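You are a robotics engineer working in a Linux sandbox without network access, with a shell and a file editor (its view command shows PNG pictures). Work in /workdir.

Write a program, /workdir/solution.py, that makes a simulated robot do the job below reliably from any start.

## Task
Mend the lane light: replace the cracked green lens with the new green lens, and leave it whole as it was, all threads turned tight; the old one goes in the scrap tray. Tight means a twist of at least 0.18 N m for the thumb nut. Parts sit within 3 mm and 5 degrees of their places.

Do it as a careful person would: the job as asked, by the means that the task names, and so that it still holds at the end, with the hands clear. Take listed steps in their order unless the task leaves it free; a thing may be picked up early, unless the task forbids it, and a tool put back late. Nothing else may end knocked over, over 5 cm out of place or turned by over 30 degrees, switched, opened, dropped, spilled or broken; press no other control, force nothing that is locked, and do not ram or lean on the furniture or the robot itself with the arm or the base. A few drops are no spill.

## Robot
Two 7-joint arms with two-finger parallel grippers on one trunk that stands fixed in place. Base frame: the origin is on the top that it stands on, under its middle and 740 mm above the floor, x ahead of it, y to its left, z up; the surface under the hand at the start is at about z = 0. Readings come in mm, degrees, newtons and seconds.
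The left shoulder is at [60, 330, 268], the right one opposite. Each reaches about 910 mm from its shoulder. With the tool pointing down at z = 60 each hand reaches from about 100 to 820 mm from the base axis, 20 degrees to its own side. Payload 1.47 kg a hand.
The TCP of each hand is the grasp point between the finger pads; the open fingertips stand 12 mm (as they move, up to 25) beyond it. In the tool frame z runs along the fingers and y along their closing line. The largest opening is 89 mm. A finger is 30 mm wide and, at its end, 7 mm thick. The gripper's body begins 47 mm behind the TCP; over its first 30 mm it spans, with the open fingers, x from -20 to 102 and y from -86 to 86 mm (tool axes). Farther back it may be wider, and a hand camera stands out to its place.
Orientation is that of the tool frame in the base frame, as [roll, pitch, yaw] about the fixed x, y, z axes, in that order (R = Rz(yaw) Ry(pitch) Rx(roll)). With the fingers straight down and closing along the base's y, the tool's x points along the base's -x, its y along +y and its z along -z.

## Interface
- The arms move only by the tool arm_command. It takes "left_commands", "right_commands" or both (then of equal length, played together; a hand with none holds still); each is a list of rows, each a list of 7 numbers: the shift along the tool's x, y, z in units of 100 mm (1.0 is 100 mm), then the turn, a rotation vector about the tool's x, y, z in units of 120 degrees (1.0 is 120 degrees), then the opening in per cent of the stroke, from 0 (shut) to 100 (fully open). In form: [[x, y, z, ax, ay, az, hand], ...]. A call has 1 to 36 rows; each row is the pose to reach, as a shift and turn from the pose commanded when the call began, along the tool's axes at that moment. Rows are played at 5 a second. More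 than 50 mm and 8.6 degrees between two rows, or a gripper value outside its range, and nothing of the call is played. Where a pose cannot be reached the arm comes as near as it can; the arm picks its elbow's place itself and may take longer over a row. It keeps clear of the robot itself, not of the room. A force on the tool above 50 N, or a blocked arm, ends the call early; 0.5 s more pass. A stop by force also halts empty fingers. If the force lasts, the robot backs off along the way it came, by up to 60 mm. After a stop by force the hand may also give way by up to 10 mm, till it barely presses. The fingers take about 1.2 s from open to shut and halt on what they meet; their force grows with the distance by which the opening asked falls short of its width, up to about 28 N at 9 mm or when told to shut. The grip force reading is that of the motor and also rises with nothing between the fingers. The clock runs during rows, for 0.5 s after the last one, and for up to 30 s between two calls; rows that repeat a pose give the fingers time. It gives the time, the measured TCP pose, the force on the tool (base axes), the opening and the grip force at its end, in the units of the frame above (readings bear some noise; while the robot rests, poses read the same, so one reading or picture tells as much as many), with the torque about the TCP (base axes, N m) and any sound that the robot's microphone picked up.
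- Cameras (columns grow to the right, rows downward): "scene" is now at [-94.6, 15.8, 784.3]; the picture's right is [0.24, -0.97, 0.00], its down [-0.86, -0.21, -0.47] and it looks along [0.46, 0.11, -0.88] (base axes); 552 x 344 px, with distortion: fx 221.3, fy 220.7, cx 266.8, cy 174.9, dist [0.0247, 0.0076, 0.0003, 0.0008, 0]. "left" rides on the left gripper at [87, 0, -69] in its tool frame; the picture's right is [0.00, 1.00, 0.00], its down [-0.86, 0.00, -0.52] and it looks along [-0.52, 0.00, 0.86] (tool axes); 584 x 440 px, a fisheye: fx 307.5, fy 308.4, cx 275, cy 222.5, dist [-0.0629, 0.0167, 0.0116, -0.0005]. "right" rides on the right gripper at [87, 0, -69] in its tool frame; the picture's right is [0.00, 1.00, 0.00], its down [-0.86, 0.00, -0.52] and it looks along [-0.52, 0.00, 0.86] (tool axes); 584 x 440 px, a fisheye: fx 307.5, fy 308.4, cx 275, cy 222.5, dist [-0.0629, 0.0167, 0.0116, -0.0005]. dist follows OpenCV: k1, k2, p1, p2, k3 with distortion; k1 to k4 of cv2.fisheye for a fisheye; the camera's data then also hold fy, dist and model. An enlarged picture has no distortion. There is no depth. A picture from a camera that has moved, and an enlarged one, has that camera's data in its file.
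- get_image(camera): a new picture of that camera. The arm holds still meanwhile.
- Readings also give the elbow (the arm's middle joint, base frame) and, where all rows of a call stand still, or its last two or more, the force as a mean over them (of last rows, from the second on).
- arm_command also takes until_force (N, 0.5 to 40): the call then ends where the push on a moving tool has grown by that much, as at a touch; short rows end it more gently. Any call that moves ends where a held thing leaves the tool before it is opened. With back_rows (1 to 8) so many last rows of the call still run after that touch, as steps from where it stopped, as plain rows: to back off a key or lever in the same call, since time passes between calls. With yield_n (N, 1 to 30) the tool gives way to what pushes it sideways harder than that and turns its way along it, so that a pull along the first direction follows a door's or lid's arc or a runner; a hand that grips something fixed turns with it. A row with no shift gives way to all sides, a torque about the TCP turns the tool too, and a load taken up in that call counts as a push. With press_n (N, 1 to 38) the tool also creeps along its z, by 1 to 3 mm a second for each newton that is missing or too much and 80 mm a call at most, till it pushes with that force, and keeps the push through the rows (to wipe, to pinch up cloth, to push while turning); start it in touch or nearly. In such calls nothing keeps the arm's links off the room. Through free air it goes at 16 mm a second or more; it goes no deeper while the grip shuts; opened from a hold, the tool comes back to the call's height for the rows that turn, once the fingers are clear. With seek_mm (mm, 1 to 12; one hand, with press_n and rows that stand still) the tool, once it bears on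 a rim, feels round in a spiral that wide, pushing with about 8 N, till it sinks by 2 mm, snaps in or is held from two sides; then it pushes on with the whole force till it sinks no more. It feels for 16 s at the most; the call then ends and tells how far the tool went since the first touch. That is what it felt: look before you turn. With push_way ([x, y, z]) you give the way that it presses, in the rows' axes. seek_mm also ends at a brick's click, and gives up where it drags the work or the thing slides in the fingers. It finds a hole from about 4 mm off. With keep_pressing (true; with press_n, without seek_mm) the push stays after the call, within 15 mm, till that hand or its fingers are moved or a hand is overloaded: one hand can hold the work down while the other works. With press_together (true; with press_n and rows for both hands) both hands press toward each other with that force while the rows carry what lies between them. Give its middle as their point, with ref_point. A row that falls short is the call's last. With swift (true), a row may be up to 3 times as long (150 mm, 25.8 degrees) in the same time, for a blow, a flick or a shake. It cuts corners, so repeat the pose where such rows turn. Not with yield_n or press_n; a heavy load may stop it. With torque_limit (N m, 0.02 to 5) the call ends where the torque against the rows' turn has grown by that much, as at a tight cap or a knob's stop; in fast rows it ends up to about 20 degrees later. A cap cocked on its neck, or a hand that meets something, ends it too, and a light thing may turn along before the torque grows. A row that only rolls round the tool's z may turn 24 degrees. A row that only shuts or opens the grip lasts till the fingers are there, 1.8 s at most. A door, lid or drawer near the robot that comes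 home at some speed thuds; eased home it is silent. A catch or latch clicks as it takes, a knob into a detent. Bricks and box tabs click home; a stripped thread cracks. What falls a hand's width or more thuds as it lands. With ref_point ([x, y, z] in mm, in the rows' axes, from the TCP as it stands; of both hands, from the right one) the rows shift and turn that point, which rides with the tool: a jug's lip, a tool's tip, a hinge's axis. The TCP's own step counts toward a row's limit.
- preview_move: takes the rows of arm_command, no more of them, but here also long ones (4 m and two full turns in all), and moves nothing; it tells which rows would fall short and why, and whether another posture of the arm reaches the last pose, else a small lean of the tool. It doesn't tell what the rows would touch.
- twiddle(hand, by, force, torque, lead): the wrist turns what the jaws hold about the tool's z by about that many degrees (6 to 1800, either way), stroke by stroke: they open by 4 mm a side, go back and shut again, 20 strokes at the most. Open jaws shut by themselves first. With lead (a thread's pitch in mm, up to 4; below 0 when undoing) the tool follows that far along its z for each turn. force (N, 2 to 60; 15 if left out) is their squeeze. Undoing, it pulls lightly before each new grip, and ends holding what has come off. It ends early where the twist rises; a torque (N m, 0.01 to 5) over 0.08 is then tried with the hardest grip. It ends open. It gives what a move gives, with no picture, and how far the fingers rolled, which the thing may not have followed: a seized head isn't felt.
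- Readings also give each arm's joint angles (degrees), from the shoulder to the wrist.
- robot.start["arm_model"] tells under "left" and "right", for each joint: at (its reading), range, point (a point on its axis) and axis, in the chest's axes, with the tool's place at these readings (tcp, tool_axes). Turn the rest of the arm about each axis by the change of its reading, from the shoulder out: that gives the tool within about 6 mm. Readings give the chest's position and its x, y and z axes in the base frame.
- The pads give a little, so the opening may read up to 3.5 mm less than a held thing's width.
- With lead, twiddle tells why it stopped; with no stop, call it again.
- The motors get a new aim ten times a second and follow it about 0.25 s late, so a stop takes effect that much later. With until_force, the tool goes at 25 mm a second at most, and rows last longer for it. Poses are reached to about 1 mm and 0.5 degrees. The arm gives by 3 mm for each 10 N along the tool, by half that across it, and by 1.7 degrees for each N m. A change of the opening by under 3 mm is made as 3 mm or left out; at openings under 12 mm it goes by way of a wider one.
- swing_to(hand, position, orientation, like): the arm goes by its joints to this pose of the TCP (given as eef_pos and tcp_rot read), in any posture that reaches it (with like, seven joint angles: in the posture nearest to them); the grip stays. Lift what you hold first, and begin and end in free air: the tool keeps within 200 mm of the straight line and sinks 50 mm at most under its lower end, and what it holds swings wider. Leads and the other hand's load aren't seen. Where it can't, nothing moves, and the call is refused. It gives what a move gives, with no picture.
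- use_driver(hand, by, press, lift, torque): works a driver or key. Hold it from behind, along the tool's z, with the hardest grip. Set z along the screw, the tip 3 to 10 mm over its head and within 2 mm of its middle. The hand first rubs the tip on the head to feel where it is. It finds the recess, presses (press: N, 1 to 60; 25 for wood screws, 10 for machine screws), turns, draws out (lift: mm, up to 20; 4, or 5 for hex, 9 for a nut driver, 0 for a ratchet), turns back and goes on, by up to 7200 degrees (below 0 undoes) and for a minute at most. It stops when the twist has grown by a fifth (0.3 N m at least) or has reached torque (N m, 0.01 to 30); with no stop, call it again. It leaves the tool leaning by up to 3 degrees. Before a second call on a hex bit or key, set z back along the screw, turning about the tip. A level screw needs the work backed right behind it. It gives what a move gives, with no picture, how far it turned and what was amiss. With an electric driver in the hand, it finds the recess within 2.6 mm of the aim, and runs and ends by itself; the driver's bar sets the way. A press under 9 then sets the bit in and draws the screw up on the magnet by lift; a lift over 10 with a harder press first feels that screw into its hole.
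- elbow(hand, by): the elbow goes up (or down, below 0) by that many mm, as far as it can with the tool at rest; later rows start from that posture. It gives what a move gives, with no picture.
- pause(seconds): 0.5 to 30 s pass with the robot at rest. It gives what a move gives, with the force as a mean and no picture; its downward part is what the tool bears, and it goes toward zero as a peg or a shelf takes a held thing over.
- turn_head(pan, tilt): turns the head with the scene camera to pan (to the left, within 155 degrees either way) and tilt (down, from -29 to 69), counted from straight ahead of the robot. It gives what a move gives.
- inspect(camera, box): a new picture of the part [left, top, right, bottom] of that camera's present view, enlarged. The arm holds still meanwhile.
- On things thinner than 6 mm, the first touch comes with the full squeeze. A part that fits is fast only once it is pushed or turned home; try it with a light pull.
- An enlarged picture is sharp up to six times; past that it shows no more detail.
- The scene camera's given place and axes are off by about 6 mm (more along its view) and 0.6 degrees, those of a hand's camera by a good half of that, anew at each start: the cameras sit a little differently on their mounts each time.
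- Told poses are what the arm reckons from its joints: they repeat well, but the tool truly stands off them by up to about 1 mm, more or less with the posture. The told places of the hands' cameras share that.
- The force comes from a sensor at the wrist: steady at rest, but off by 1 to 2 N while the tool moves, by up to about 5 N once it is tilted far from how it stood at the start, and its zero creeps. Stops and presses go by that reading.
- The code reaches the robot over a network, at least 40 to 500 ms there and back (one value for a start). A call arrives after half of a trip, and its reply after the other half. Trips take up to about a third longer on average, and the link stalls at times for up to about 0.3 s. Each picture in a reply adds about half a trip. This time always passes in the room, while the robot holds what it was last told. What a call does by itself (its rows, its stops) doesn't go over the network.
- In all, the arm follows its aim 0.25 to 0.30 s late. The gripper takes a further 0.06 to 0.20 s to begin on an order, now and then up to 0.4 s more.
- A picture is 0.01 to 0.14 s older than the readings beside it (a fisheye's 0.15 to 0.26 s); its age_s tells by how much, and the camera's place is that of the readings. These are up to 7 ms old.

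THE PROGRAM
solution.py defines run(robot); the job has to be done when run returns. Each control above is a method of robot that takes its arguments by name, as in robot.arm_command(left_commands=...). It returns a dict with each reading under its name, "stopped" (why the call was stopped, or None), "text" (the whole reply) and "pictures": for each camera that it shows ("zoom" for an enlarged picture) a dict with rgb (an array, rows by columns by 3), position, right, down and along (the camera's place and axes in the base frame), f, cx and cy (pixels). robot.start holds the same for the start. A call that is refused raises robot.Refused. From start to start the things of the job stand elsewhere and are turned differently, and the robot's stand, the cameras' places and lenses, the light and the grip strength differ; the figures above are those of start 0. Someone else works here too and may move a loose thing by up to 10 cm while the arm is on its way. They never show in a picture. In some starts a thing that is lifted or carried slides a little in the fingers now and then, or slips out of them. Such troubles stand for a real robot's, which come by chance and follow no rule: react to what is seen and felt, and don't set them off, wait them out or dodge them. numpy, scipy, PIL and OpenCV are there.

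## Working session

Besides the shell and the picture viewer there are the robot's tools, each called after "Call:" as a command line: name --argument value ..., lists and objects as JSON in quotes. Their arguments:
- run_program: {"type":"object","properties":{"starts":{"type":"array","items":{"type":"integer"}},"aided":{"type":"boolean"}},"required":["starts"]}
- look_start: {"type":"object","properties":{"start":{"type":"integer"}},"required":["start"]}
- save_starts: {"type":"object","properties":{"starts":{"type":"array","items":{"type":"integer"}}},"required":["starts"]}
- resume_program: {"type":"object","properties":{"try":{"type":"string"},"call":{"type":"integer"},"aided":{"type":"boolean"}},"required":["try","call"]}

Start 0 reads:
t: 0.0
left_eef_pos: [303.9, 247.0, 463.8]
left_tcp_rot: [-179.9, 0.0, 180.0]
left_contact_force: [-0.1, 0.1, -0.1]
left_moment: [-0.01, -0.02, 0.0]
left_finger_gap: 88.8
left_grip_force: 0.0
left_joint angles: [81.5, -46.1, -28.3, 106.6, -22.0, 114.1, -128.4]
left_elbow: [58.0, 511.0, 503.9]
right_eef_pos: [381.7, -86.0, 387.1]
right_tcp_rot: [-180.0, 0.0, -180.0]
right_contact_force: [0.1, 0.0, 0.0]
right_moment: [0.0, 0.01, 0.0]
right_finger_gap: 88.8
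right_grip_force: 0.0
right_joint angles: [44.2, -13.4, -5.9, 104.8, -1.4, 88.6, -141.6]
right_elbow: [51.1, -346.1, 564.9]
chest position: [0.0, 0.0, 268.0]
chest axes: [[1.0, 0.0, 0.0], [0.0, 1.0, 0.0], [0.0, 0.0, 1.0]]
head pan, tilt: [13.6, 61.9]
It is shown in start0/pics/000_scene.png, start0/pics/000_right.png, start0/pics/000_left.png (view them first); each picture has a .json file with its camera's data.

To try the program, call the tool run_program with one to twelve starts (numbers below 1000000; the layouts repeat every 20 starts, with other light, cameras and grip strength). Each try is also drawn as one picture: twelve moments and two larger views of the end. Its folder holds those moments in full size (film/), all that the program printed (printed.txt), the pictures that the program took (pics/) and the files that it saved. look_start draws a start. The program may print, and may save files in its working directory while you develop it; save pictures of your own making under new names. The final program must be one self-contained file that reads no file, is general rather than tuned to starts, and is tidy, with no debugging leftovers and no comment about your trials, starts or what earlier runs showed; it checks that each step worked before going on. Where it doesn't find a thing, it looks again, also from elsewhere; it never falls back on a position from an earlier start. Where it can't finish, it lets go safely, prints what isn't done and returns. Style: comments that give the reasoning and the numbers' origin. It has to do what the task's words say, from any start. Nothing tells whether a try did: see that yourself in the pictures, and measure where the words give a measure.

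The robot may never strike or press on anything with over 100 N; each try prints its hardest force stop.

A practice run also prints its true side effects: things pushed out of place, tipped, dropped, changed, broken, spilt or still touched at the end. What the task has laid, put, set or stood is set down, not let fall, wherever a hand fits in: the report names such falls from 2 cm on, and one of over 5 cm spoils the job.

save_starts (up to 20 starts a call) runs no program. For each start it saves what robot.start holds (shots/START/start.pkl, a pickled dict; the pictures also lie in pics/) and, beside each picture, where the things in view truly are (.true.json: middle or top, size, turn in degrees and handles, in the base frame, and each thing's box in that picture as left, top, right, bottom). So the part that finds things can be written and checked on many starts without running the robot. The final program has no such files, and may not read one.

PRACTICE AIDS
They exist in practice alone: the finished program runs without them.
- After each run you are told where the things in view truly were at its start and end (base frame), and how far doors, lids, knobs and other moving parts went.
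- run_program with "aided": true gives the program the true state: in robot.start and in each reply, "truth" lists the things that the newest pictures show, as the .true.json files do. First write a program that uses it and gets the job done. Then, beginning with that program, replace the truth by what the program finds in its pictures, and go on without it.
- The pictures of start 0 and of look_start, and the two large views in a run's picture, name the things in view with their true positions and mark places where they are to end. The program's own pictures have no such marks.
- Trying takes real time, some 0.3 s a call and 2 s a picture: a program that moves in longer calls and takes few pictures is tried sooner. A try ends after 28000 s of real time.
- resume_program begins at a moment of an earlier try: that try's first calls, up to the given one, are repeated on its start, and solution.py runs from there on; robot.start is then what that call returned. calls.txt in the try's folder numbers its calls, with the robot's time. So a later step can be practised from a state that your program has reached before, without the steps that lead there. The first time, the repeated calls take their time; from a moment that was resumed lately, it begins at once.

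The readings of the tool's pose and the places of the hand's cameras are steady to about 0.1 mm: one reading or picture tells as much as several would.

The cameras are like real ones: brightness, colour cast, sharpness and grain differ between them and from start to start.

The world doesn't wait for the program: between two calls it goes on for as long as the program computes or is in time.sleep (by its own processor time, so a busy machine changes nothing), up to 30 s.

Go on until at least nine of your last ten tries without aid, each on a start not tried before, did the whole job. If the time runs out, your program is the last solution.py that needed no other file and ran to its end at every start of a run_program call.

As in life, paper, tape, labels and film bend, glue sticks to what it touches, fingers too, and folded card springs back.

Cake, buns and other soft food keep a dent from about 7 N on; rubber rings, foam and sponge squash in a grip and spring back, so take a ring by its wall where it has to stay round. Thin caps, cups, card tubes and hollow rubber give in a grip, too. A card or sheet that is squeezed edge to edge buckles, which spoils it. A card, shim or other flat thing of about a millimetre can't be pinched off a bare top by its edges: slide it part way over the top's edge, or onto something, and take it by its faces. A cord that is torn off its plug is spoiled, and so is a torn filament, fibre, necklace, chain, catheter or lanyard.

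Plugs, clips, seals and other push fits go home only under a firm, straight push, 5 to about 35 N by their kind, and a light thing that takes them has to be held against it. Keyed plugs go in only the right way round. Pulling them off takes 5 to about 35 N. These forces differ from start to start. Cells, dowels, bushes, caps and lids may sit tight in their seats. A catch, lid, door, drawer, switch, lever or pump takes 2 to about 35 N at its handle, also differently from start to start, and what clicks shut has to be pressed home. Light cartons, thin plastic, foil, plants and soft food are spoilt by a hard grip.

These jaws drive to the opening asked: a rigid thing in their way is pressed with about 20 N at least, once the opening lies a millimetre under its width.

```bash
cd /workdir; ls -laR . | head -50; cat start0/pics/*.json; nproc; python3 -V
```

```text
.:
total 16
drwxr-xr-x  4 agent agent 4096 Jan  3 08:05 .
drwxr-xr-x 22 root  root  4096 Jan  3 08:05 ..
drwxr-xr-x  2 agent agent 4096 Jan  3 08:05 pics
drwxr-xr-x  3 agent agent 4096 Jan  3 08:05 start0

./pics:
total 8
drwxr-xr-x 2 agent agent 4096 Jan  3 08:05 .
drwxr-xr-x 4 agent agent 4096 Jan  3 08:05 ..

./start0:
total 12
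drwxr-xr-x 3 agent agent 4096 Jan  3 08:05 .
drwxr-xr-x 4 agent agent 4096 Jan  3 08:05 ..
drwxr-xr-x 2 agent agent 4096 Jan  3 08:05 pics

./start0/pics:
total 908
drwxr-xr-x 2 agent agent   4096 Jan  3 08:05 .
drwxr-xr-x 3 agent agent   4096 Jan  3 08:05 ..
-rw-r--r-- 1 agent agent    268 Jan  1  1970 000_left.json
-rw-r--r-- 1 agent agent 291454 Jan  1  1970 000_left.png
-rw-r--r-- 1 agent agent    270 Jan  1  1970 000_right.json
-rw-r--r-- 1 agent agent 345050 Jan  1  1970 000_right.png
-rw-r--r-- 1 agent agent    270 Jan  1  1970 000_scene.json
-rw-r--r-- 1 agent agent 265333 Jan  1  1970 000_scene.png
{"position": [215.9, 247.4, 534.0], "right": [0.0018, 1.0, -0.001], "down": [0.8568, -0.001, 0.5157], "along": [0.5157, -0.0017, -0.8568], "f": 307.5, "cx": 275.0, "cy": 222.5, "fy": 308.4, "dist": [-0.0629, 0.0167, 0.0116, -0.0005], "model": "fisheye", "age_s": 0.18}{"position": [296.0, -86.3, 455.7], "right": [0.0018, 1.0, 0.0008], "down": [0.8568, -0.0019, 0.5157], "along": [0.5157, -0.0002, -0.8568], "f": 307.5, "cx": 275.0, "cy": 222.5, "fy": 308.4, "dist": [-0.0629, 0.0167, 0.0116, -0.0005], "model": "fisheye", "age_s": 0.245}{"position": [-94.6, 15.8, 784.3], "right": [0.2352, -0.972, 0.0], "down": [-0.8571, -0.2074, -0.4715], "along": [0.4583, 0.1109, -0.8819], "f": 221.3, "cx": 266.8, "cy": 174.9, "fy": 220.7, "dist": [0.0247, 0.0076, 0.0003, 0.0008, 0], "model": "radial", "age_s": 0.053}2
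Python 3.13.15
```

View /workdir/start0/pics/000_scene.png

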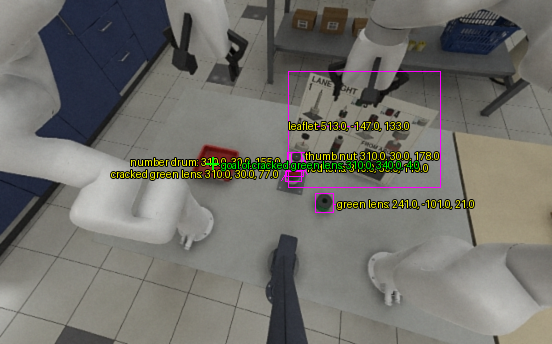

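View /workdir/start0/pics/000_right.png

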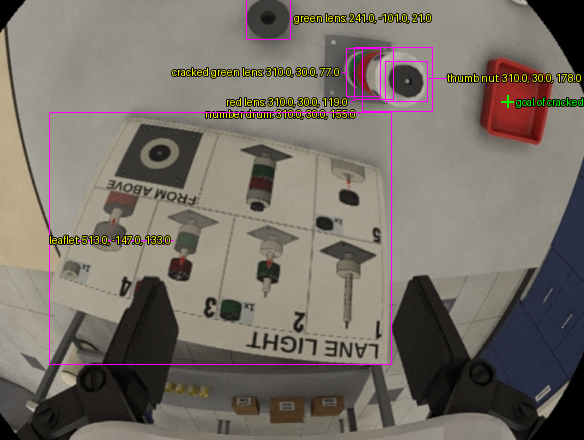

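View /workdir/start0/pics/000_left.png

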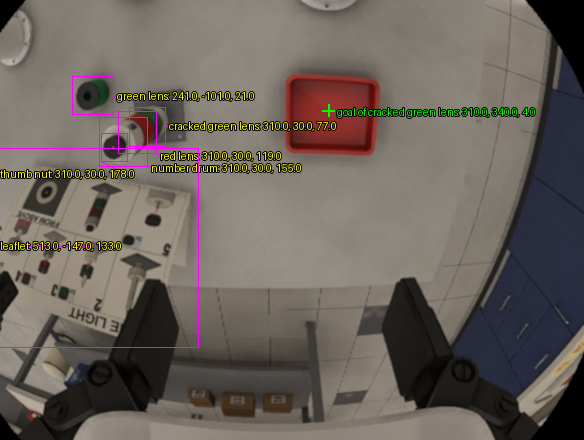

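Call:
save_starts --starts '[0,1,2,3,4,5,6,7,8,9,10,11,12,13,14,15,16,17,18,19]'

```text
shots/0: start.pkl, pics/000_scene.true.json, pics/000_right.true.json, pics/000_left.true.json
shots/1: start.pkl, pics/000_scene.true.json, pics/000_right.true.json, pics/000_left.true.json
shots/2: start.pkl, pics/000_scene.true.json, pics/000_right.true.json, pics/000_left.true.json
shots/3: start.pkl, pics/000_scene.true.json, pics/000_right.true.json, pics/000_left.true.json
shots/4: start.pkl, pics/000_scene.true.json, pics/000_right.true.json, pics/000_left.true.json
shots/5: start.pkl, pics/000_scene.true.json, pics/000_right.true.json, pics/000_left.true.json
shots/6: start.pkl, pics/000_scene.true.json, pics/000_right.true.json, pics/000_left.true.json
shots/7: start.pkl, pics/000_scene.true.json, pics/000_right.true.json, pics/000_left.true.json
shots/8: start.pkl, pics/000_scene.true.json, pics/000_right.true.json, pics/000_left.true.json
shots/9: start.pkl, pics/000_scene.true.json, pics/000_right.true.json, pics/000_left.true.json
shots/10: start.pkl, pics/000_scene.true.json, pics/000_right.true.json, pics/000_left.true.json
shots/11: start.pkl, pics/000_scene.true.json, pics/000_right.true.json, pics/000_left.true.json
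shots/12: start.pkl, pics/000_scene.true.json, pics/000_right.true.json, pics/000_left.true.json
shots/13: start.pkl, pics/000_scene.true.json, pics/000_right.true.json, pics/000_left.true.json
shots/14: start.pkl, pics/000_scene.true.json, pics/000_right.true.json, pics/000_left.true.json
shots/15: start.pkl, pics/000_scene.true.json, pics/000_right.true.json, pics/000_left.true.json
shots/16: start.pkl, pics/000_scene.true.json, pics/000_right.true.json, pics/000_left.true.json
shots/17: start.pkl, pics/000_scene.true.json, pics/000_right.true.json, pics/000_left.true.json
shots/18: start.pkl, pics/000_scene.true.json, pics/000_right.true.json, pics/000_left.true.json
shots/19: start.pkl, pics/000_scene.true.json, pics/000_right.true.json, pics/000_left.true.json
```

```bash
cd /workdir; ls -la shots/0 shots/0/pics; cat shots/0/pics/000_right.true.json; python3 -c "
import pickle
d=pickle.load(open('shots/0/start.pkl','rb'))
for k,v in d.items():
    if k=='pictures':
        for c,p in v.items(): print(c,{a:(b if a!='rgb' else (b.shape,b.dtype)) for a,b in p.items()})
    else: print(k,repr(v))
"

```

```text
shots/0:
total 2080
drwxr-xr-x  3 agent agent    4096 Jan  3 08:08 .
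drwxr-xr-x 22 agent agent    4096 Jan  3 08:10 ..
drwxr-xr-x  2 agent agent    4096 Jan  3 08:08 pics
-rw-r--r--  1 agent agent 2116424 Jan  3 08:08 start.pkl

shots/0/pics:
total 924
drwxr-xr-x 2 agent agent   4096 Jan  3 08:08 .
drwxr-xr-x 3 agent agent   4096 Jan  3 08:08 ..
-rw-r--r-- 1 agent agent    268 Jan  1  1970 000_left.json
-rw-r--r-- 1 agent agent 291041 Jan  1  1970 000_left.png
-rw-r--r-- 1 agent agent   1124 Jan  1  1970 000_left.true.json
-rw-r--r-- 1 agent agent    270 Jan  1  1970 000_right.json
-rw-r--r-- 1 agent agent 347599 Jan  1  1970 000_right.png
-rw-r--r-- 1 agent agent   1118 Jan  1  1970 000_right.true.json
-rw-r--r-- 1 agent agent    270 Jan  1  1970 000_scene.json
-rw-r--r-- 1 agent agent 267001 Jan  1  1970 000_scene.png
-rw-r--r-- 1 agent agent   1126 Jan  1  1970 000_scene.true.json
{"time_s": 0.0, "things": [{"name": "green lens", "centre": [241.0, -101.0, 21.0], "size": [56.0, 56.0, 42.0], "yaw": -176.0, "tilt": 0, "foot_top_z": [0.0, 42.0], "box": [246, -1, 290, 39]}, {"name": "red lens", "centre": [310.0, 30.0, 119.0], "size": [56.0, 56.0, 42.0], "yaw": -90.0, "tilt": 0, "foot_top_z": [98.0, 140.0], "box": [354, 47, 393, 99]}, {"name": "number drum", "centre": [310.0, 30.0, 155.0], "size": [56.0, 56.0, 30.0], "yaw": -90.0, "tilt": 0, "foot_top_z": [140.0, 170.0], "box": [362, 47, 432, 111]}, {"name": "thumb nut", "centre": [310.0, 30.0, 178.0], "size": [32.0, 32.0, 17.0], "yaw": -90.0, "tilt": 0, "foot_top_z": [170.0, 187.0], "box": [385, 61, 427, 101]}, {"name": "cracked green lens", "centre": [310.0, 30.0, 77.0], "size": [56.0, 56.0, 42.0], "yaw": -90.0, "tilt": 0, "foot_top_z": [56.0, 98.0], "box": [346, 48, 380, 96]}, {"name": "scrap tray", "top": [310.0, 340.0, 4.0], "size": [136.0, 116.0], "yaw": -90.0}, {"name": "leaflet", "centre":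 [513.0, -147.0, 133.0], "size": [420.0, 193.0, 265.0], "yaw": -103.0, "tilt": 0, "foot_top_z": [0.0, 265.0], "box": [49, 112, 391, 364]}]}stopped None
text 't: 0.0\nleft_eef_pos: [303.9, 247.0, 463.8]\nleft_tcp_rot: [-179.9, 0.0, 180.0]\nleft_contact_force: [-0.1, 0.1, -0.1]\nleft_moment: [-0.01, -0.02, 0.0]\nleft_finger_gap: 88.8\nleft_grip_force: 0.0\nleft_joint angles: [81.5, -46.1, -28.3, 106.6, -22.0, 114.1, -128.4]\nleft_elbow: [58.0, 511.0, 503.9]\nright_eef_pos: [381.7, -86.0, 387.1]\nright_tcp_rot: [-180.0, 0.0, -180.0]\nright_contact_force: [0.1, 0.0, 0.0]\nright_moment: [0.0, 0.01, 0.0]\nright_finger_gap: 88.8\nright_grip_force: 0.0\nright_joint angles: [44.2, -13.4, -5.9, 104.8, -1.4, 88.6, -141.6]\nright_elbow: [51.1, -346.1, 564.9]\nchest position: [0.0, 0.0, 268.0]\nchest axes: [[1.0, 0.0, 0.0], [0.0, 1.0, 0.0], [0.0, 0.0, 1.0]]\nhead pan, tilt: [13.6, 61.9]'
t 0.0
left_eef_pos [303.9, 247.0, 463.8]
left_tcp_rot [-179.9, 0.0, 180.0]
left_contact_force [-0.1, 0.1, -0.1]
left_moment [-0.01, -0.02, 0.0]
left_finger_gap 88.8
left_grip_force 0.0
left_joint angles [81.5, -46.1, -28.3, 106.6, -22.0, 114.1, -128.4]
left_elbow [58.0, 511.0, 503.9]
right_eef_pos [381.7, -86.0, 387.1]
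right_tcp_rot [-180.0, 0.0, -180.0]
right_contact_force [0.1, 0.0, 0.0]
right_moment [0.0, 0.01, 0.0]
right_finger_gap 88.8
right_grip_force 0.0
right_joint angles [44.2, -13.4, -5.9, 104.8, -1.4, 88.6, -141.6]
right_elbow [51.1, -346.1, 564.9]
chest position [0.0, 0.0, 268.0]
chest axes [[1.0, 0.0, 0.0], [0.0, 1.0, 0.0], [0.0, 0.0, 1.0]]
head pan, tilt [13.6, 61.9]
scene {'position': array([-94.6,  15.8, 784.3]), 'right': array([ 0.2352, -0.972 ,  0.    ]), 'down': array([-0.8571, -0.2074, -0.4715]), 'along': array([ 0.4583,  0.1109, -0.8819]), 'f': 221.3, 'cx': 266.8, 'cy': 174.9, 'fy': 220.7, 'dist': array([0.0247, 0.0076, 0.0003, 0.0008, 0.    ]), 'model': 'radial', 'age_s': 0.053, 'rgb': ((344, 552, 3), dtype('uint8'))}
right {'position': array([296. , -86.3, 455.7]), 'right': array([1.8e-03, 1.0e+00, 8.0e-04]), 'down': array([ 0.8568, -0.0019,  0.5157]), 'along': array([ 5.157e-01, -2.000e-04, -8.568e-01]), 'f': 307.5, 'cx': 275.0, 'cy': 222.5, 'fy': 308.4, 'dist': array([-0.0629,  0.0167,  0.0116, -0.0005]), 'model': 'fisheye', 'age_s': 0.245, 'rgb': ((440, 584, 3), dtype('uint8'))}
left {'position': array([215.9, 247.4, 534. ]), 'right': array([ 0.0018,  1.    , -0.001 ]), 'down': array([ 0.8568, -0.001 ,  0.5157]), 'along': array([ 0.5157, -0.0017, -0.8568]), 'f': 307.5, 'cx': 275.0, 'cy': 222.5, 'fy': 308.4, 'dist': array([-0.0629,  0.0167,  0.0116, -0.0005]), 'model': 'fisheye', 'age_s': 0.18, 'rgb': ((440, 584, 3), dtype('uint8'))}
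arm_model {'left': {'at': [81.51, -46.11, -28.32, 106.58, -21.95, 114.13, -128.35], 'range': [[-175.0, 175.0], [-116.0, 118.0], [-175.0, 175.0], [-3.0, 181.0], [-175.0, 175.0], [-95.0, 178.0], [-175.0, 175.0]], 'point': [[60.0, 330.0, 0.0], [60.0, 330.0, 0.0], [28.8, 538.8, 203.2], [58.2, 510.8, 236.5], [256.6, 307.1, 442.5], [256.6, 307.1, 442.5], [303.8, 247.4, 345.6]], 'axis': [[0.0, 0.0, -1.0], [0.989, 0.1477, 0.0], [0.1065, -0.7127, -0.6933], [0.8221, 0.4553, -0.3418], [-0.5664, 0.7148, -0.4102], [0.784, 0.6207, -0.0009], [-0.0002, 0.0018, 1.0]], 'slides': [False, False, False, False, False, False, False], 'tcp': [303.9, 247.1, 195.8], 'tool_axes': [[-1.0, -0.0003, -0.0002], [-0.0003, 1.0, -0.0018], [0.0002, -0.0018, -1.0]]}, 'right': {'at': [44.18, -13.44, -5.92, 104.8, -1.37, 88.58, -141.56], 'range': [[-175.0, 175.0], [-116.0, 118.0], [-175.0, 175.0], [-3.0, 181.0], [-175.0, 175.0], [-95.0, 178.0], [-175.0, 175.0]], 'point': [[60.0, -330.0, 0.0], [60.0, -330.0, 0.0], [11.2, -377.5, 285.0], [51.4, -345.9, 297.1], [322.2, -133.3, 366.1], [322.2, -133.3, 366.1], [381.7, -86.0, 269.1]], 'axis': [[0.0, 0.0, 1.0], [-0.6969, 0.7172, 0.0], [-0.1667, -0.1619, 0.9726], [-0.6212, 0.7833, 0.024], [0.7829, 0.6216, -0.0249], [-0.6218, 0.7831, 0.0], [-0.0001, 0.0, -1.0]], 'slides': [False, False, False, False, False, False, False], 'tcp': [381.7, -86.0, 119.3], 'tool_axes': [[-1.0, -0.0002, 0.0001], [-0.0002, 1.0, 0.0], [-0.0001, 0.0, -1.0]]}}
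```

```bash
cd /workdir; python3 -c "
import pickle,json
for s in range(20):
    d=pickle.load(open(f'shots/{s}/start.pkl','rb'))
    print(s,d['left_eef_pos'],d['left_tcp_rot'],d['right_eef_pos'],d['right_tcp_rot'],d['head pan, tilt'],d['chest position'])
    seen={}
    for c in ['scene','left','right']:
        t=json.load(open(f'shots/{s}/pics/000_{c}.true.json'))
        for x in (t if isinstance(t,list) else t['things']):
            seen[x['name']]={k:v for k,v in x.items() if k not in('name','box')}
    for k,v in seen.items(): print('   ',k,v)
"

```

```text
0 [303.9, 247.0, 463.8] [-179.9, 0.0, 180.0] [381.7, -86.0, 387.1] [-180.0, 0.0, -180.0] [13.6, 61.9] [0.0, 0.0, 268.0]
    green lens {'centre': [241.0, -101.0, 21.0], 'size': [56.0, 56.0, 42.0], 'yaw': -176.0, 'tilt': 0, 'foot_top_z': [0.0, 42.0]}
    red lens {'centre': [310.0, 30.0, 119.0], 'size': [56.0, 56.0, 42.0], 'yaw': -90.0, 'tilt': 0, 'foot_top_z': [98.0, 140.0]}
    number drum {'centre': [310.0, 30.0, 155.0], 'size': [56.0, 56.0, 30.0], 'yaw': -90.0, 'tilt': 0, 'foot_top_z': [140.0, 170.0]}
    thumb nut {'centre': [310.0, 30.0, 178.0], 'size': [32.0, 32.0, 17.0], 'yaw': -90.0, 'tilt': 0, 'foot_top_z': [170.0, 187.0]}
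    cracked green lens {'centre': [310.0, 30.0, 77.0], 'size': [56.0, 56.0, 42.0], 'yaw': -90.0, 'tilt': 0, 'foot_top_z': [56.0, 98.0]}
    scrap tray {'top': [310.0, 340.0, 4.0], 'size': [136.0, 116.0], 'yaw': -90.0}
    leaflet {'centre': [513.0, -147.0, 133.0], 'size': [420.0, 193.0, 265.0], 'yaw': -103.0, 'tilt': 0, 'foot_top_z': [0.0, 265.0]}
1 [350.3, 174.9, 403.9] [180.0, 0.0, 180.0] [370.4, -126.8, 415.5] [-179.9, -0.1, -180.0] [3.4, 61.0] [0.1, 0.1, 268.0]
    green lens {'centre': [260.0, -115.0, 21.0], 'size': [56.0, 56.0, 42.0], 'yaw': -134.0, 'tilt': 0, 'foot_top_z': [0.0, 42.0]}
    red lens {'centre': [310.0, -20.0, 119.0], 'size': [56.0, 56.0, 42.0], 'yaw': -90.0, 'tilt': 0, 'foot_top_z': [98.0, 140.0]}
    number drum {'centre': [310.0, -20.0, 155.0], 'size': [56.0, 56.0, 30.0], 'yaw': -90.0, 'tilt': 0, 'foot_top_z': [140.0, 170.0]}
    thumb nut {'centre': [310.0, -20.0, 178.0], 'size': [32.0, 32.0, 17.0], 'yaw': -90.0, 'tilt': 0, 'foot_top_z': [170.0, 187.0]}
    cracked green lens {'centre': [310.0, -20.0, 77.0], 'size': [56.0, 56.0, 42.0], 'yaw': -90.0, 'tilt': 0, 'foot_top_z': [56.0, 98.0]}
    scrap tray {'centre': [310.0, 290.0, 18.0], 'size': [150.0, 130.0, 35.0], 'yaw': -90.0, 'tilt': 0, 'foot_top_z': [0.0, 35.0]}
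    leaflet {'centre': [544.0, -201.0, 133.0], 'size': [420.0, 193.0, 265.0], 'yaw': -74.0, 'tilt': 0, 'foot_top_z': [0.0, 265.0]}
2 [406.0, 222.7, 445.5] [180.0, 0.0, -180.0] [366.1, -139.7, 456.0] [-179.9, 0.0, -180.0] [15.6, 63.7] [0.0, 0.1, 267.9]
    green lens {'centre': [303.0, 15.0, 21.0], 'size': [56.0, 56.0, 42.0], 'yaw': -92.0, 'tilt': 0, 'foot_top_z': [0.0, 42.0]}
    red lens {'centre': [260.0, -70.0, 119.0], 'size': [56.0, 56.0, 42.0], 'yaw': -90.0, 'tilt': 0, 'foot_top_z': [98.0, 140.0]}
    number drum {'centre': [260.0, -70.0, 155.0], 'size': [56.0, 56.0, 30.0], 'yaw': -90.0, 'tilt': 0, 'foot_top_z': [140.0, 170.0]}
    thumb nut {'centre': [260.0, -70.0, 178.0], 'size': [32.0, 32.0, 17.0], 'yaw': -90.0, 'tilt': 0, 'foot_top_z': [170.0, 187.0]}
    cracked green lens {'centre': [260.0, -70.0, 77.0], 'size': [56.0, 56.0, 42.0], 'yaw': -90.0, 'tilt': 0, 'foot_top_z': [56.0, 98.0]}
    scrap tray {'top': [260.0, 240.0, 4.0], 'size': [136.0, 116.0], 'yaw': -90.0}
    leaflet {'centre': [461.0, -280.0, 133.0], 'size': [420.0, 193.0, 265.0], 'yaw': -87.0, 'tilt': 0, 'foot_top_z': [0.0, 265.0]}
3 [379.0, 98.7, 429.4] [179.9, 0.0, -180.0] [328.7, -214.3, 466.0] [179.9, 0.2, 179.9] [4.3, 60.0] [0.1, -0.0, 268.1]
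    green lens {'centre': [341.0, -186.0, 21.0], 'size': [56.0, 56.0, 42.0], 'yaw': 166.0, 'tilt': 0, 'foot_top_z': [0.0, 42.0]}
    red lens {'centre': [310.0, -70.0, 119.0], 'size': [56.0, 56.0, 42.0], 'yaw': -90.0, 'tilt': 0, 'foot_top_z': [98.0, 140.0]}
    number drum {'centre': [310.0, -70.0, 155.0], 'size': [56.0, 56.0, 30.0], 'yaw': -90.0, 'tilt': 0, 'foot_top_z': [140.0, 170.0]}
    thumb nut {'centre': [310.0, -70.0, 178.0], 'size': [32.0, 32.0, 17.0], 'yaw': -90.0, 'tilt': 0, 'foot_top_z': [170.0, 187.0]}
    cracked green lens {'centre': [310.0, -70.0, 77.0], 'size': [56.0, 56.0, 42.0], 'yaw': -90.0, 'tilt': 0, 'foot_top_z': [56.0, 98.0]}
    scrap tray {'centre': [310.0, 240.0, 18.0], 'size': [150.0, 130.0, 35.0], 'yaw': -90.0, 'tilt': 0, 'foot_top_z': [0.0, 35.0]}
4 [312.3, 235.1, 436.2] [180.0, 0.0, 179.9] [316.4, -48.7, 372.8] [180.0, 0.0, -180.0] [16.4, 63.6] [0.1, 0.1, 268.2]
    green lens {'centre': [412.0, 245.0, 21.0], 'size': [56.0, 56.0, 42.0], 'yaw': 125.0, 'tilt': 0, 'foot_top_z': [0.0, 42.0]}
    red lens {'centre': [325.0, 127.0, 119.0], 'size': [56.0, 56.0, 42.0], 'yaw': 45.0, 'tilt': 0, 'foot_top_z': [98.0, 140.0]}
    number drum {'centre': [325.0, 127.0, 155.0], 'size': [56.0, 56.0, 30.0], 'yaw': 45.0, 'tilt': 0, 'foot_top_z': [140.0, 170.0]}
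    thumb nut {'centre': [325.0, 127.0, 178.0], 'size': [32.0, 32.0, 17.0], 'yaw': 45.0, 'tilt': 0, 'foot_top_z': [170.0, 187.0]}
    cracked green lens {'centre': [325.0, 127.0, 77.0], 'size': [56.0, 56.0, 42.0], 'yaw': 45.0, 'tilt': 0, 'foot_top_z': [56.0, 98.0]}
    scrap tray {'centre': [106.0, -92.0, 18.0], 'size': [150.0, 130.0, 35.0], 'yaw': 45.0, 'tilt': 0, 'foot_top_z': [0.0, 35.0]}
    leaflet {'centre': [318.0, 503.0, 133.0], 'size': [420.0, 193.0, 265.0], 'yaw': 45.0, 'tilt': 0, 'foot_top_z': [0.0, 265.0]}
5 [374.3, 115.5, 436.8] [-180.0, 0.0, -180.0] [328.9, -212.8, 452.4] [180.0, 0.0, -180.0] [18.7, 64.7] [0.1, 0.0, 268.1]
    green lens {'centre': [194.0, -16.0, 21.0], 'size': [56.0, 56.0, 42.0], 'yaw': -28.0, 'tilt': 0, 'foot_top_z': [0.0, 42.0]}
    red lens {'centre': [210.0, -120.0, 119.0], 'size': [56.0, 56.0, 42.0], 'yaw': -90.0, 'tilt': 0, 'foot_top_z': [98.0, 140.0]}
    number drum {'centre': [210.0, -120.0, 155.0], 'size': [56.0, 56.0, 30.0], 'yaw': -90.0, 'tilt': 0, 'foot_top_z': [140.0, 170.0]}
    thumb nut {'centre': [210.0, -120.0, 178.0], 'size': [32.0, 32.0, 17.0], 'yaw': -90.0, 'tilt': 0, 'foot_top_z': [170.0, 187.0]}
    cracked green lens {'centre': [210.0, -120.0, 77.0], 'size': [56.0, 56.0, 42.0], 'yaw': -90.0, 'tilt': 0, 'foot_top_z': [56.0, 98.0]}
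    scrap tray {'top': [210.0, 190.0, 4.0], 'size': [136.0, 116.0], 'yaw': -90.0}
    leaflet {'centre': [413.0, -377.0, 133.0], 'size': [420.0, 193.0, 265.0], 'yaw': -93.0, 'tilt': 0, 'foot_top_z': [0.0, 265.0]}
6 [363.8, 144.6, 433.4] [180.0, 0.0, -180.0] [371.3, -124.7, 452.1] [180.0, 0.0, 180.0] [1.9, 63.5] [-0.0, 0.0, 268.1]
    green lens {'centre': [252.0, 50.0, 21.0], 'size': [56.0, 56.0, 42.0], 'yaw': -46.0, 'tilt': 0, 'foot_top_z': [0.0, 42.0]}
    red lens {'centre': [260.0, -70.0, 119.0], 'size': [56.0, 56.0, 42.0], 'yaw': -90.0, 'tilt': 0, 'foot_top_z': [98.0, 140.0]}
    number drum {'centre': [260.0, -70.0, 155.0], 'size': [56.0, 56.0, 30.0], 'yaw': -90.0, 'tilt': 0, 'foot_top_z': [140.0, 170.0]}
    thumb nut {'centre': [260.0, -70.0, 178.0], 'size': [32.0, 32.0, 17.0], 'yaw': -90.0, 'tilt': 0, 'foot_top_z': [170.0, 187.0]}
    cracked green lens {'centre': [260.0, -70.0, 77.0], 'size': [56.0, 56.0, 42.0], 'yaw': -90.0, 'tilt': 0, 'foot_top_z': [56.0, 98.0]}
    scrap tray {'centre': [260.0, 240.0, 18.0], 'size': [150.0, 130.0, 35.0], 'yaw': -90.0, 'tilt': 0, 'foot_top_z': [0.0, 35.0]}
    leaflet {'centre': [429.0, -315.0, 133.0], 'size': [420.0, 193.0, 265.0], 'yaw': -90.0, 'tilt': 0, 'foot_top_z': [0.0, 265.0]}
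7 [291.7, 261.2, 414.9] [180.0, 0.0, 180.0] [388.2, -54.2, 458.9] [-180.0, 0.0, 179.9] [11.9, 63.0] [0.2, 0.0, 267.9]
    green lens {'centre': [191.0, 21.0, 21.0], 'size': [56.0, 56.0, 42.0], 'yaw': 60.0, 'tilt': 0, 'foot_top_z': [0.0, 42.0]}
    red lens {'centre': [310.0, 30.0, 119.0], 'size': [56.0, 56.0, 42.0], 'yaw': -90.0, 'tilt': 0, 'foot_top_z': [98.0, 140.0]}
    number drum {'centre': [310.0, 30.0, 155.0], 'size': [56.0, 56.0, 30.0], 'yaw': -90.0, 'tilt': 0, 'foot_top_z': [140.0, 170.0]}
    thumb nut {'centre': [310.0, 30.0, 178.0], 'size': [32.0, 32.0, 17.0], 'yaw': -90.0, 'tilt': 0, 'foot_top_z': [170.0, 187.0]}
    cracked green lens {'centre': [310.0, 30.0, 77.0], 'size': [56.0, 56.0, 42.0], 'yaw': -90.0, 'tilt': 0, 'foot_top_z': [56.0, 98.0]}
    scrap tray {'centre': [310.0, 340.0, 18.0], 'size': [150.0, 130.0, 35.0], 'yaw': -90.0, 'tilt': 0, 'foot_top_z': [0.0, 35.0]}
    leaflet {'centre': [509.0, -74.0, 133.0], 'size': [420.0, 193.0, 265.0], 'yaw': -80.0, 'tilt': 0, 'foot_top_z': [0.0, 265.0]}
8 [366.4, 139.1, 458.7] [180.0, 0.0, 180.0] [329.5, -211.3, 386.9] [180.0, -0.1, -180.0] [-2.1, 60.7] [0.1, -0.0, 268.0]
    green lens {'centre': [370.0, -247.0, 21.0], 'size': [56.0, 56.0, 42.0], 'yaw': -17.0, 'tilt': 0, 'foot_top_z': [0.0, 42.0]}
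    red lens {'centre': [310.0, -70.0, 119.0], 'size': [56.0, 56.0, 42.0], 'yaw': -90.0, 'tilt': 0, 'foot_top_z': [98.0, 140.0]}
    number drum {'centre': [310.0, -70.0, 155.0], 'size': [56.0, 56.0, 30.0], 'yaw': -90.0, 'tilt': 0, 'foot_top_z': [140.0, 170.0]}
    thumb nut {'centre': [310.0, -70.0, 178.0], 'size': [32.0, 32.0, 17.0], 'yaw': -90.0, 'tilt': 0, 'foot_top_z': [170.0, 187.0]}
    cracked green lens {'centre': [310.0, -70.0, 77.0], 'size': [56.0, 56.0, 42.0], 'yaw': -90.0, 'tilt': 0, 'foot_top_z': [56.0, 98.0]}
    scrap tray {'top': [310.0, 240.0, 4.0], 'size': [136.0, 116.0], 'yaw': -90.0}
    leaflet {'centre': [556.0, -253.0, 133.0], 'size': [420.0, 193.0, 265.0], 'yaw': -89.0, 'tilt': 0, 'foot_top_z': [0.0, 265.0]}
9 [371.1, 125.9, 470.6] [-179.9, -0.1, -179.7] [359.9, -154.2, 424.3] [179.9, 0.0, 179.9] [12.1, 60.8] [-0.1, 0.2, 268.0]
    green lens {'centre': [370.0, -189.0, 21.0], 'size': [56.0, 56.0, 42.0], 'yaw': -22.0, 'tilt': 0, 'foot_top_z': [0.0, 42.0]}
    red lens {'centre': [310.0, -70.0, 119.0], 'size': [56.0, 56.0, 42.0], 'yaw': -90.0, 'tilt': 0, 'foot_top_z': [98.0, 140.0]}
    number drum {'centre': [310.0, -70.0, 155.0], 'size': [56.0, 56.0, 30.0], 'yaw': -90.0, 'tilt': 0, 'foot_top_z': [140.0, 170.0]}
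    thumb nut {'centre': [310.0, -70.0, 178.0], 'size': [32.0, 32.0, 17.0], 'yaw': -90.0, 'tilt': 0, 'foot_top_z': [170.0, 187.0]}
    cracked green lens {'centre': [310.0, -70.0, 77.0], 'size': [56.0, 56.0, 42.0], 'yaw': -90.0, 'tilt': 0, 'foot_top_z': [56.0, 98.0]}
    scrap tray {'top': [310.0, 240.0, 4.0], 'size': [136.0, 116.0], 'yaw': -90.0}
    leaflet {'centre': [561.0, -154.0, 133.0], 'size': [420.0, 193.0, 265.0], 'yaw': -86.0, 'tilt': 0, 'foot_top_z': [0.0, 265.0]}
10 [318.7, 33.3, 401.7] [180.0, 0.0, -180.0] [279.0, -274.4, 420.4] [180.0, -0.1, -180.0] [3.1, 62.3] [-0.1, -0.1, 268.0]
    green lens {'centre': [318.0, -315.0, 21.0], 'size': [56.0, 56.0, 42.0], 'yaw': 158.0, 'tilt': 0, 'foot_top_z': [0.0, 42.0]}
    red lens {'centre': [310.0, -120.0, 119.0], 'size': [56.0, 56.0, 42.0], 'yaw': -90.0, 'tilt': 0, 'foot_top_z': [98.0, 140.0]}
    number drum {'centre': [310.0, -120.0, 155.0], 'size': [56.0, 56.0, 30.0], 'yaw': -90.0, 'tilt': 0, 'foot_top_z': [140.0, 170.0]}
    thumb nut {'centre': [310.0, -120.0, 178.0], 'size': [32.0, 32.0, 17.0], 'yaw': -90.0, 'tilt': 0, 'foot_top_z': [170.0, 187.0]}
    cracked green lens {'centre': [310.0, -120.0, 77.0], 'size': [56.0, 56.0, 42.0], 'yaw': -90.0, 'tilt': 0, 'foot_top_z': [56.0, 98.0]}
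    scrap tray {'centre': [310.0, 190.0, 18.0], 'size': [150.0, 130.0, 35.0], 'yaw': -90.0, 'tilt': 0, 'foot_top_z': [0.0, 35.0]}
11 [316.5, 50.2, 377.3] [180.0, 0.1, -180.0] [333.8, -320.3, 397.5] [180.0, 0.1, 180.0] [-11.1, 61.5] [-0.0, -0.1, 267.8]
    green lens {'centre': [445.0, -146.0, 21.0], 'size': [56.0, 56.0, 42.0], 'yaw': 115.0, 'tilt': 0, 'foot_top_z': [0.0, 42.0]}
    red lens {'centre': [310.0, -170.0, 119.0], 'size': [56.0, 56.0, 42.0], 'yaw': -90.0, 'tilt': 0, 'foot_top_z': [98.0, 140.0]}
    number drum {'centre': [310.0, -170.0, 155.0], 'size': [56.0, 56.0, 30.0], 'yaw': -90.0, 'tilt': 0, 'foot_top_z': [140.0, 170.0]}
    thumb nut {'centre': [310.0, -170.0, 178.0], 'size': [32.0, 32.0, 17.0], 'yaw': -90.0, 'tilt': 0, 'foot_top_z': [170.0, 187.0]}
    cracked green lens {'centre': [310.0, -170.0, 77.0], 'size': [56.0, 56.0, 42.0], 'yaw': -90.0, 'tilt': 0, 'foot_top_z': [56.0, 98.0]}
    scrap tray {'centre': [310.0, 140.0, 18.0], 'size': [150.0, 130.0, 35.0], 'yaw': -90.0, 'tilt': 0, 'foot_top_z': [0.0, 35.0]}
    leaflet {'centre': [601.0, -370.0, 133.0], 'size': [420.0, 193.0, 265.0], 'yaw': -90.0, 'tilt': 0, 'foot_top_z': [0.0, 265.0]}
12 [350.4, 175.1, 471.0] [-179.9, 0.1, 180.0] [357.7, -159.2, 463.1] [180.0, 0.0, -180.0] [12.4, 60.7] [0.1, 0.1, 268.0]
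    green lens {'centre': [356.0, -155.0, 21.0], 'size': [56.0, 56.0, 42.0], 'yaw': 28.0, 'tilt': 0, 'foot_top_z': [0.0, 42.0]}
    red lens {'centre': [310.0, -20.0, 119.0], 'size': [56.0, 56.0, 42.0], 'yaw': -90.0, 'tilt': 0, 'foot_top_z': [98.0, 140.0]}
    number drum {'centre': [310.0, -20.0, 155.0], 'size': [56.0, 56.0, 30.0], 'yaw': -90.0, 'tilt': 0, 'foot_top_z': [140.0, 170.0]}
    thumb nut {'centre': [310.0, -20.0, 178.0], 'size': [32.0, 32.0, 17.0], 'yaw': -90.0, 'tilt': 0, 'foot_top_z': [170.0, 187.0]}
    cracked green lens {'centre': [310.0, -20.0, 77.0], 'size': [56.0, 56.0, 42.0], 'yaw': -90.0, 'tilt': 0, 'foot_top_z': [56.0, 98.0]}
    scrap tray {'top': [310.0, 290.0, 4.0], 'size': [136.0, 116.0], 'yaw': -90.0}
    leaflet {'centre': [567.0, -217.0, 133.0], 'size': [420.0, 193.0, 265.0], 'yaw': -95.0, 'tilt': 0, 'foot_top_z': [0.0, 265.0]}
13 [462.7, 5.5, 376.2] [-180.0, 0.0, 180.0] [321.4, -223.4, 464.8] [180.0, 0.0, 180.0] [-10.0, 60.9] [-0.1, -0.1, 268.0]
    green lens {'centre': [351.0, -316.0, 21.0], 'size': [56.0, 56.0, 42.0], 'yaw': 21.0, 'tilt': 0, 'foot_top_z': [0.0, 42.0]}
    red lens {'centre': [310.0, -120.0, 119.0], 'size': [56.0, 56.0, 42.0], 'yaw': -90.0, 'tilt': 0, 'foot_top_z': [98.0, 140.0]}
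    number drum {'centre': [310.0, -120.0, 155.0], 'size': [56.0, 56.0, 30.0], 'yaw': -90.0, 'tilt': 0, 'foot_top_z': [140.0, 170.0]}
    thumb nut {'centre': [310.0, -120.0, 178.0], 'size': [32.0, 32.0, 17.0], 'yaw': -90.0, 'tilt': 0, 'foot_top_z': [170.0, 187.0]}
    cracked green lens {'centre': [310.0, -120.0, 77.0], 'size': [56.0, 56.0, 42.0], 'yaw': -90.0, 'tilt': 0, 'foot_top_z': [56.0, 98.0]}
    scrap tray {'centre': [310.0, 190.0, 18.0], 'size': [150.0, 130.0, 35.0], 'yaw': -90.0, 'tilt': 0, 'foot_top_z': [0.0, 35.0]}
    leaflet {'centre': [592.0, -295.0, 133.0], 'size': [420.0, 193.0, 265.0], 'yaw': -89.0, 'tilt': 0, 'foot_top_z': [0.0, 265.0]}
14 [390.4, 23.6, 434.7] [180.0, 0.0, -180.0] [378.9, -411.2, 383.6] [-179.9, -0.1, 179.9] [-10.8, 61.5] [0.0, 0.0, 268.0]
    green lens {'centre': [185.0, -138.0, 21.0], 'size': [56.0, 56.0, 42.0], 'yaw': -174.0, 'tilt': 0, 'foot_top_z': [0.0, 42.0]}
    red lens {'centre': [310.0, -170.0, 119.0], 'size': [56.0, 56.0, 42.0], 'yaw': -90.0, 'tilt': 0, 'foot_top_z': [98.0, 140.0]}
    number drum {'centre': [310.0, -170.0, 155.0], 'size': [56.0, 56.0, 30.0], 'yaw': -90.0, 'tilt': 0, 'foot_top_z': [140.0, 170.0]}
    thumb nut {'centre': [310.0, -170.0, 178.0], 'size': [32.0, 32.0, 17.0], 'yaw': -90.0, 'tilt': 0, 'foot_top_z': [170.0, 187.0]}
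    cracked green lens {'centre': [310.0, -170.0, 77.0], 'size': [56.0, 56.0, 42.0], 'yaw': -90.0, 'tilt': 0, 'foot_top_z': [56.0, 98.0]}
    scrap tray {'centre': [310.0, 140.0, 18.0], 'size': [150.0, 130.0, 35.0], 'yaw': -90.0, 'tilt': 0, 'foot_top_z': [0.0, 35.0]}
    leaflet {'centre': [512.0, -478.0, 133.0], 'size': [420.0, 193.0, 265.0], 'yaw': -82.0, 'tilt': 0, 'foot_top_z': [0.0, 265.0]}
15 [320.3, 13.8, 459.4] [180.0, 0.0, -180.0] [262.9, -675.5, 356.6] [-180.0, 0.0, -180.0] [-0.1, 65.9] [-0.1, -0.1, 268.1]
    green lens {'centre': [254.0, -355.0, 21.0], 'size': [56.0, 56.0, 42.0], 'yaw': -97.0, 'tilt': 0, 'foot_top_z': [0.0, 42.0]}
    red lens {'centre': [210.0, -70.0, 119.0], 'size': [56.0, 56.0, 42.0], 'yaw': -90.0, 'tilt': 0, 'foot_top_z': [98.0, 140.0]}
    number drum {'centre': [210.0, -70.0, 155.0], 'size': [56.0, 56.0, 30.0], 'yaw': -90.0, 'tilt': 0, 'foot_top_z': [140.0, 170.0]}
    thumb nut {'centre': [210.0, -70.0, 178.0], 'size': [32.0, 32.0, 17.0], 'yaw': -90.0, 'tilt': 0, 'foot_top_z': [170.0, 187.0]}
    cracked green lens {'centre': [210.0, -70.0, 77.0], 'size': [56.0, 56.0, 42.0], 'yaw': -90.0, 'tilt': 0, 'foot_top_z': [56.0, 98.0]}
    scrap tray {'top': [210.0, 240.0, 4.0], 'size': [136.0, 116.0], 'yaw': -90.0}
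16 [390.9, 17.9, 408.0] [179.9, 0.0, -180.0] [296.5, -256.1, 472.0] [-180.0, 0.0, -179.9] [-12.2, 61.7] [-0.1, 0.0, 268.1]
    green lens {'centre': [446.0, -157.0, 21.0], 'size': [56.0, 56.0, 42.0], 'yaw': 135.0, 'tilt': 0, 'foot_top_z': [0.0, 42.0]}
    red lens {'centre': [310.0, -170.0, 119.0], 'size': [56.0, 56.0, 42.0], 'yaw': -90.0, 'tilt': 0, 'foot_top_z': [98.0, 140.0]}
    number drum {'centre': [310.0, -170.0, 155.0], 'size': [56.0, 56.0, 30.0], 'yaw': -90.0, 'tilt': 0, 'foot_top_z': [140.0, 170.0]}
    thumb nut {'centre': [310.0, -170.0, 178.0], 'size': [32.0, 32.0, 17.0], 'yaw': -90.0, 'tilt': 0, 'foot_top_z': [170.0, 187.0]}
    cracked green lens {'centre': [310.0, -170.0, 77.0], 'size': [56.0, 56.0, 42.0], 'yaw': -90.0, 'tilt': 0, 'foot_top_z': [56.0, 98.0]}
    scrap tray {'centre': [310.0, 140.0, 18.0], 'size': [150.0, 130.0, 35.0], 'yaw': -90.0, 'tilt': 0, 'foot_top_z': [0.0, 35.0]}
17 [335.7, 201.9, 443.8] [180.0, 0.0, -180.0] [374.4, -114.9, 424.3] [180.0, 0.0, -180.0] [18.2, 60.2] [-0.2, -0.2, 267.9]
    green lens {'centre': [212.0, -125.0, 21.0], 'size': [56.0, 56.0, 42.0], 'yaw': 73.0, 'tilt': 0, 'foot_top_z': [0.0, 42.0]}
    red lens {'centre': [260.0, -20.0, 119.0], 'size': [56.0, 56.0, 42.0], 'yaw': -90.0, 'tilt': 0, 'foot_top_z': [98.0, 140.0]}
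    number drum {'centre': [260.0, -20.0, 155.0], 'size': [56.0, 56.0, 30.0], 'yaw': -90.0, 'tilt': 0, 'foot_top_z': [140.0, 170.0]}
    thumb nut {'centre': [260.0, -20.0, 178.0], 'size': [32.0, 32.0, 17.0], 'yaw': -90.0, 'tilt': 0, 'foot_top_z': [170.0, 187.0]}
    cracked green lens {'centre': [260.0, -20.0, 77.0], 'size': [56.0, 56.0, 42.0], 'yaw': -90.0, 'tilt': 0, 'foot_top_z': [56.0, 98.0]}
    scrap tray {'centre': [260.0, 290.0, 18.0], 'size': [150.0, 130.0, 35.0], 'yaw': -90.0, 'tilt': 0, 'foot_top_z': [0.0, 35.0]}
    leaflet {'centre': [474.0, -151.0, 133.0], 'size': [420.0, 193.0, 265.0], 'yaw': -89.0, 'tilt': 0, 'foot_top_z': [0.0, 265.0]}
18 [341.6, 191.5, 421.5] [180.0, 0.0, -180.0] [380.7, -92.0, 366.4] [180.0, 0.0, 180.0] [12.1, 60.2] [0.0, 0.0, 268.1]
    green lens {'centre': [310.0, -107.0, 21.0], 'size': [56.0, 56.0, 42.0], 'yaw': 122.0, 'tilt': 0, 'foot_top_z': [0.0, 42.0]}
    red lens {'centre': [310.0, 30.0, 119.0], 'size': [56.0, 56.0, 42.0], 'yaw': -90.0, 'tilt': 0, 'foot_top_z': [98.0, 140.0]}
    number drum {'centre': [310.0, 30.0, 155.0], 'size': [56.0, 56.0, 30.0], 'yaw': -90.0, 'tilt': 0, 'foot_top_z': [140.0, 170.0]}
    thumb nut {'centre': [310.0, 30.0, 178.0], 'size': [32.0, 32.0, 17.0], 'yaw': -90.0, 'tilt': 0, 'foot_top_z': [170.0, 187.0]}
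    cracked green lens {'centre': [310.0, 30.0, 77.0], 'size': [56.0, 56.0, 42.0], 'yaw': -90.0, 'tilt': 0, 'foot_top_z': [56.0, 98.0]}
    scrap tray {'centre': [310.0, 340.0, 18.0], 'size': [150.0, 130.0, 35.0], 'yaw': -90.0, 'tilt': 0, 'foot_top_z': [0.0, 35.0]}
    leaflet {'centre': [598.0, -180.0, 133.0], 'size': [420.0, 193.0, 265.0], 'yaw': -88.0, 'tilt': 0, 'foot_top_z': [0.0, 265.0]}
19 [390.4, 34.7, 446.5] [180.0, 0.0, -180.0] [324.6, -329.6, 373.5] [180.0, 0.0, -180.0] [-4.4, 60.2] [0.2, -0.1, 268.1]
    green lens {'centre': [265.0, -361.0, 21.0], 'size': [56.0, 56.0, 42.0], 'yaw': -176.0, 'tilt': 0, 'foot_top_z': [0.0, 42.0]}
    red lens {'centre': [260.0, -120.0, 119.0], 'size': [56.0, 56.0, 42.0], 'yaw': -90.0, 'tilt': 0, 'foot_top_z': [98.0, 140.0]}
    number drum {'centre': [260.0, -120.0, 155.0], 'size': [56.0, 56.0, 30.0], 'yaw': -90.0, 'tilt': 0, 'foot_top_z': [140.0, 170.0]}
    thumb nut {'centre': [260.0, -120.0, 178.0], 'size': [32.0, 32.0, 17.0], 'yaw': -90.0, 'tilt': 0, 'foot_top_z': [170.0, 187.0]}
    cracked green lens {'centre': [260.0, -120.0, 77.0], 'size': [56.0, 56.0, 42.0], 'yaw': -90.0, 'tilt': 0, 'foot_top_z': [56.0, 98.0]}
    scrap tray {'top': [260.0, 190.0, 4.0], 'size': [136.0, 116.0], 'yaw': -90.0}
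    leaflet {'centre': [542.0, -215.0, 133.0], 'size': [420.0, 193.0, 265.0], 'yaw': -90.0, 'tilt': 0, 'foot_top_z': [0.0, 265.0]}
```

```bash
cd /workdir; mkdir -p dev; cat > dev/mont.py <<'E'
import pickle,cv2,numpy as np,sys
def mont(ims,cols):
    h=max(i.shape[0] for i in ims);w=max(i.shape[1] for i in ims)
    rows=(len(ims)+cols-1)//cols
    M=np.zeros((rows*h,cols*w,3),np.uint8)
    for k,i in enumerate(ims):
        M[(k//cols)*h:(k//cols)*h+i.shape[0],(k%cols)*w:(k%cols)*w+i.shape[1]]=i
    return M
if __name__=='__main__':
  for part in range(2):
    ims=[]
    for s in range(part*10,part*10+10):
        d=pickle.load(open(f'shots/{s}/start.pkl','rb'))
        im=d['pictures']['scene']['rgb'][:,:,::-1].copy()
        cv2.putText(im,str(s),(5,20),0,0.7,(0,255,255),2)
        ims.append(im)
    cv2.imwrite(f'dev/scene{part}.png',mont(ims,3))
E
python3 dev/mont.py
```

```text
(no output)
```

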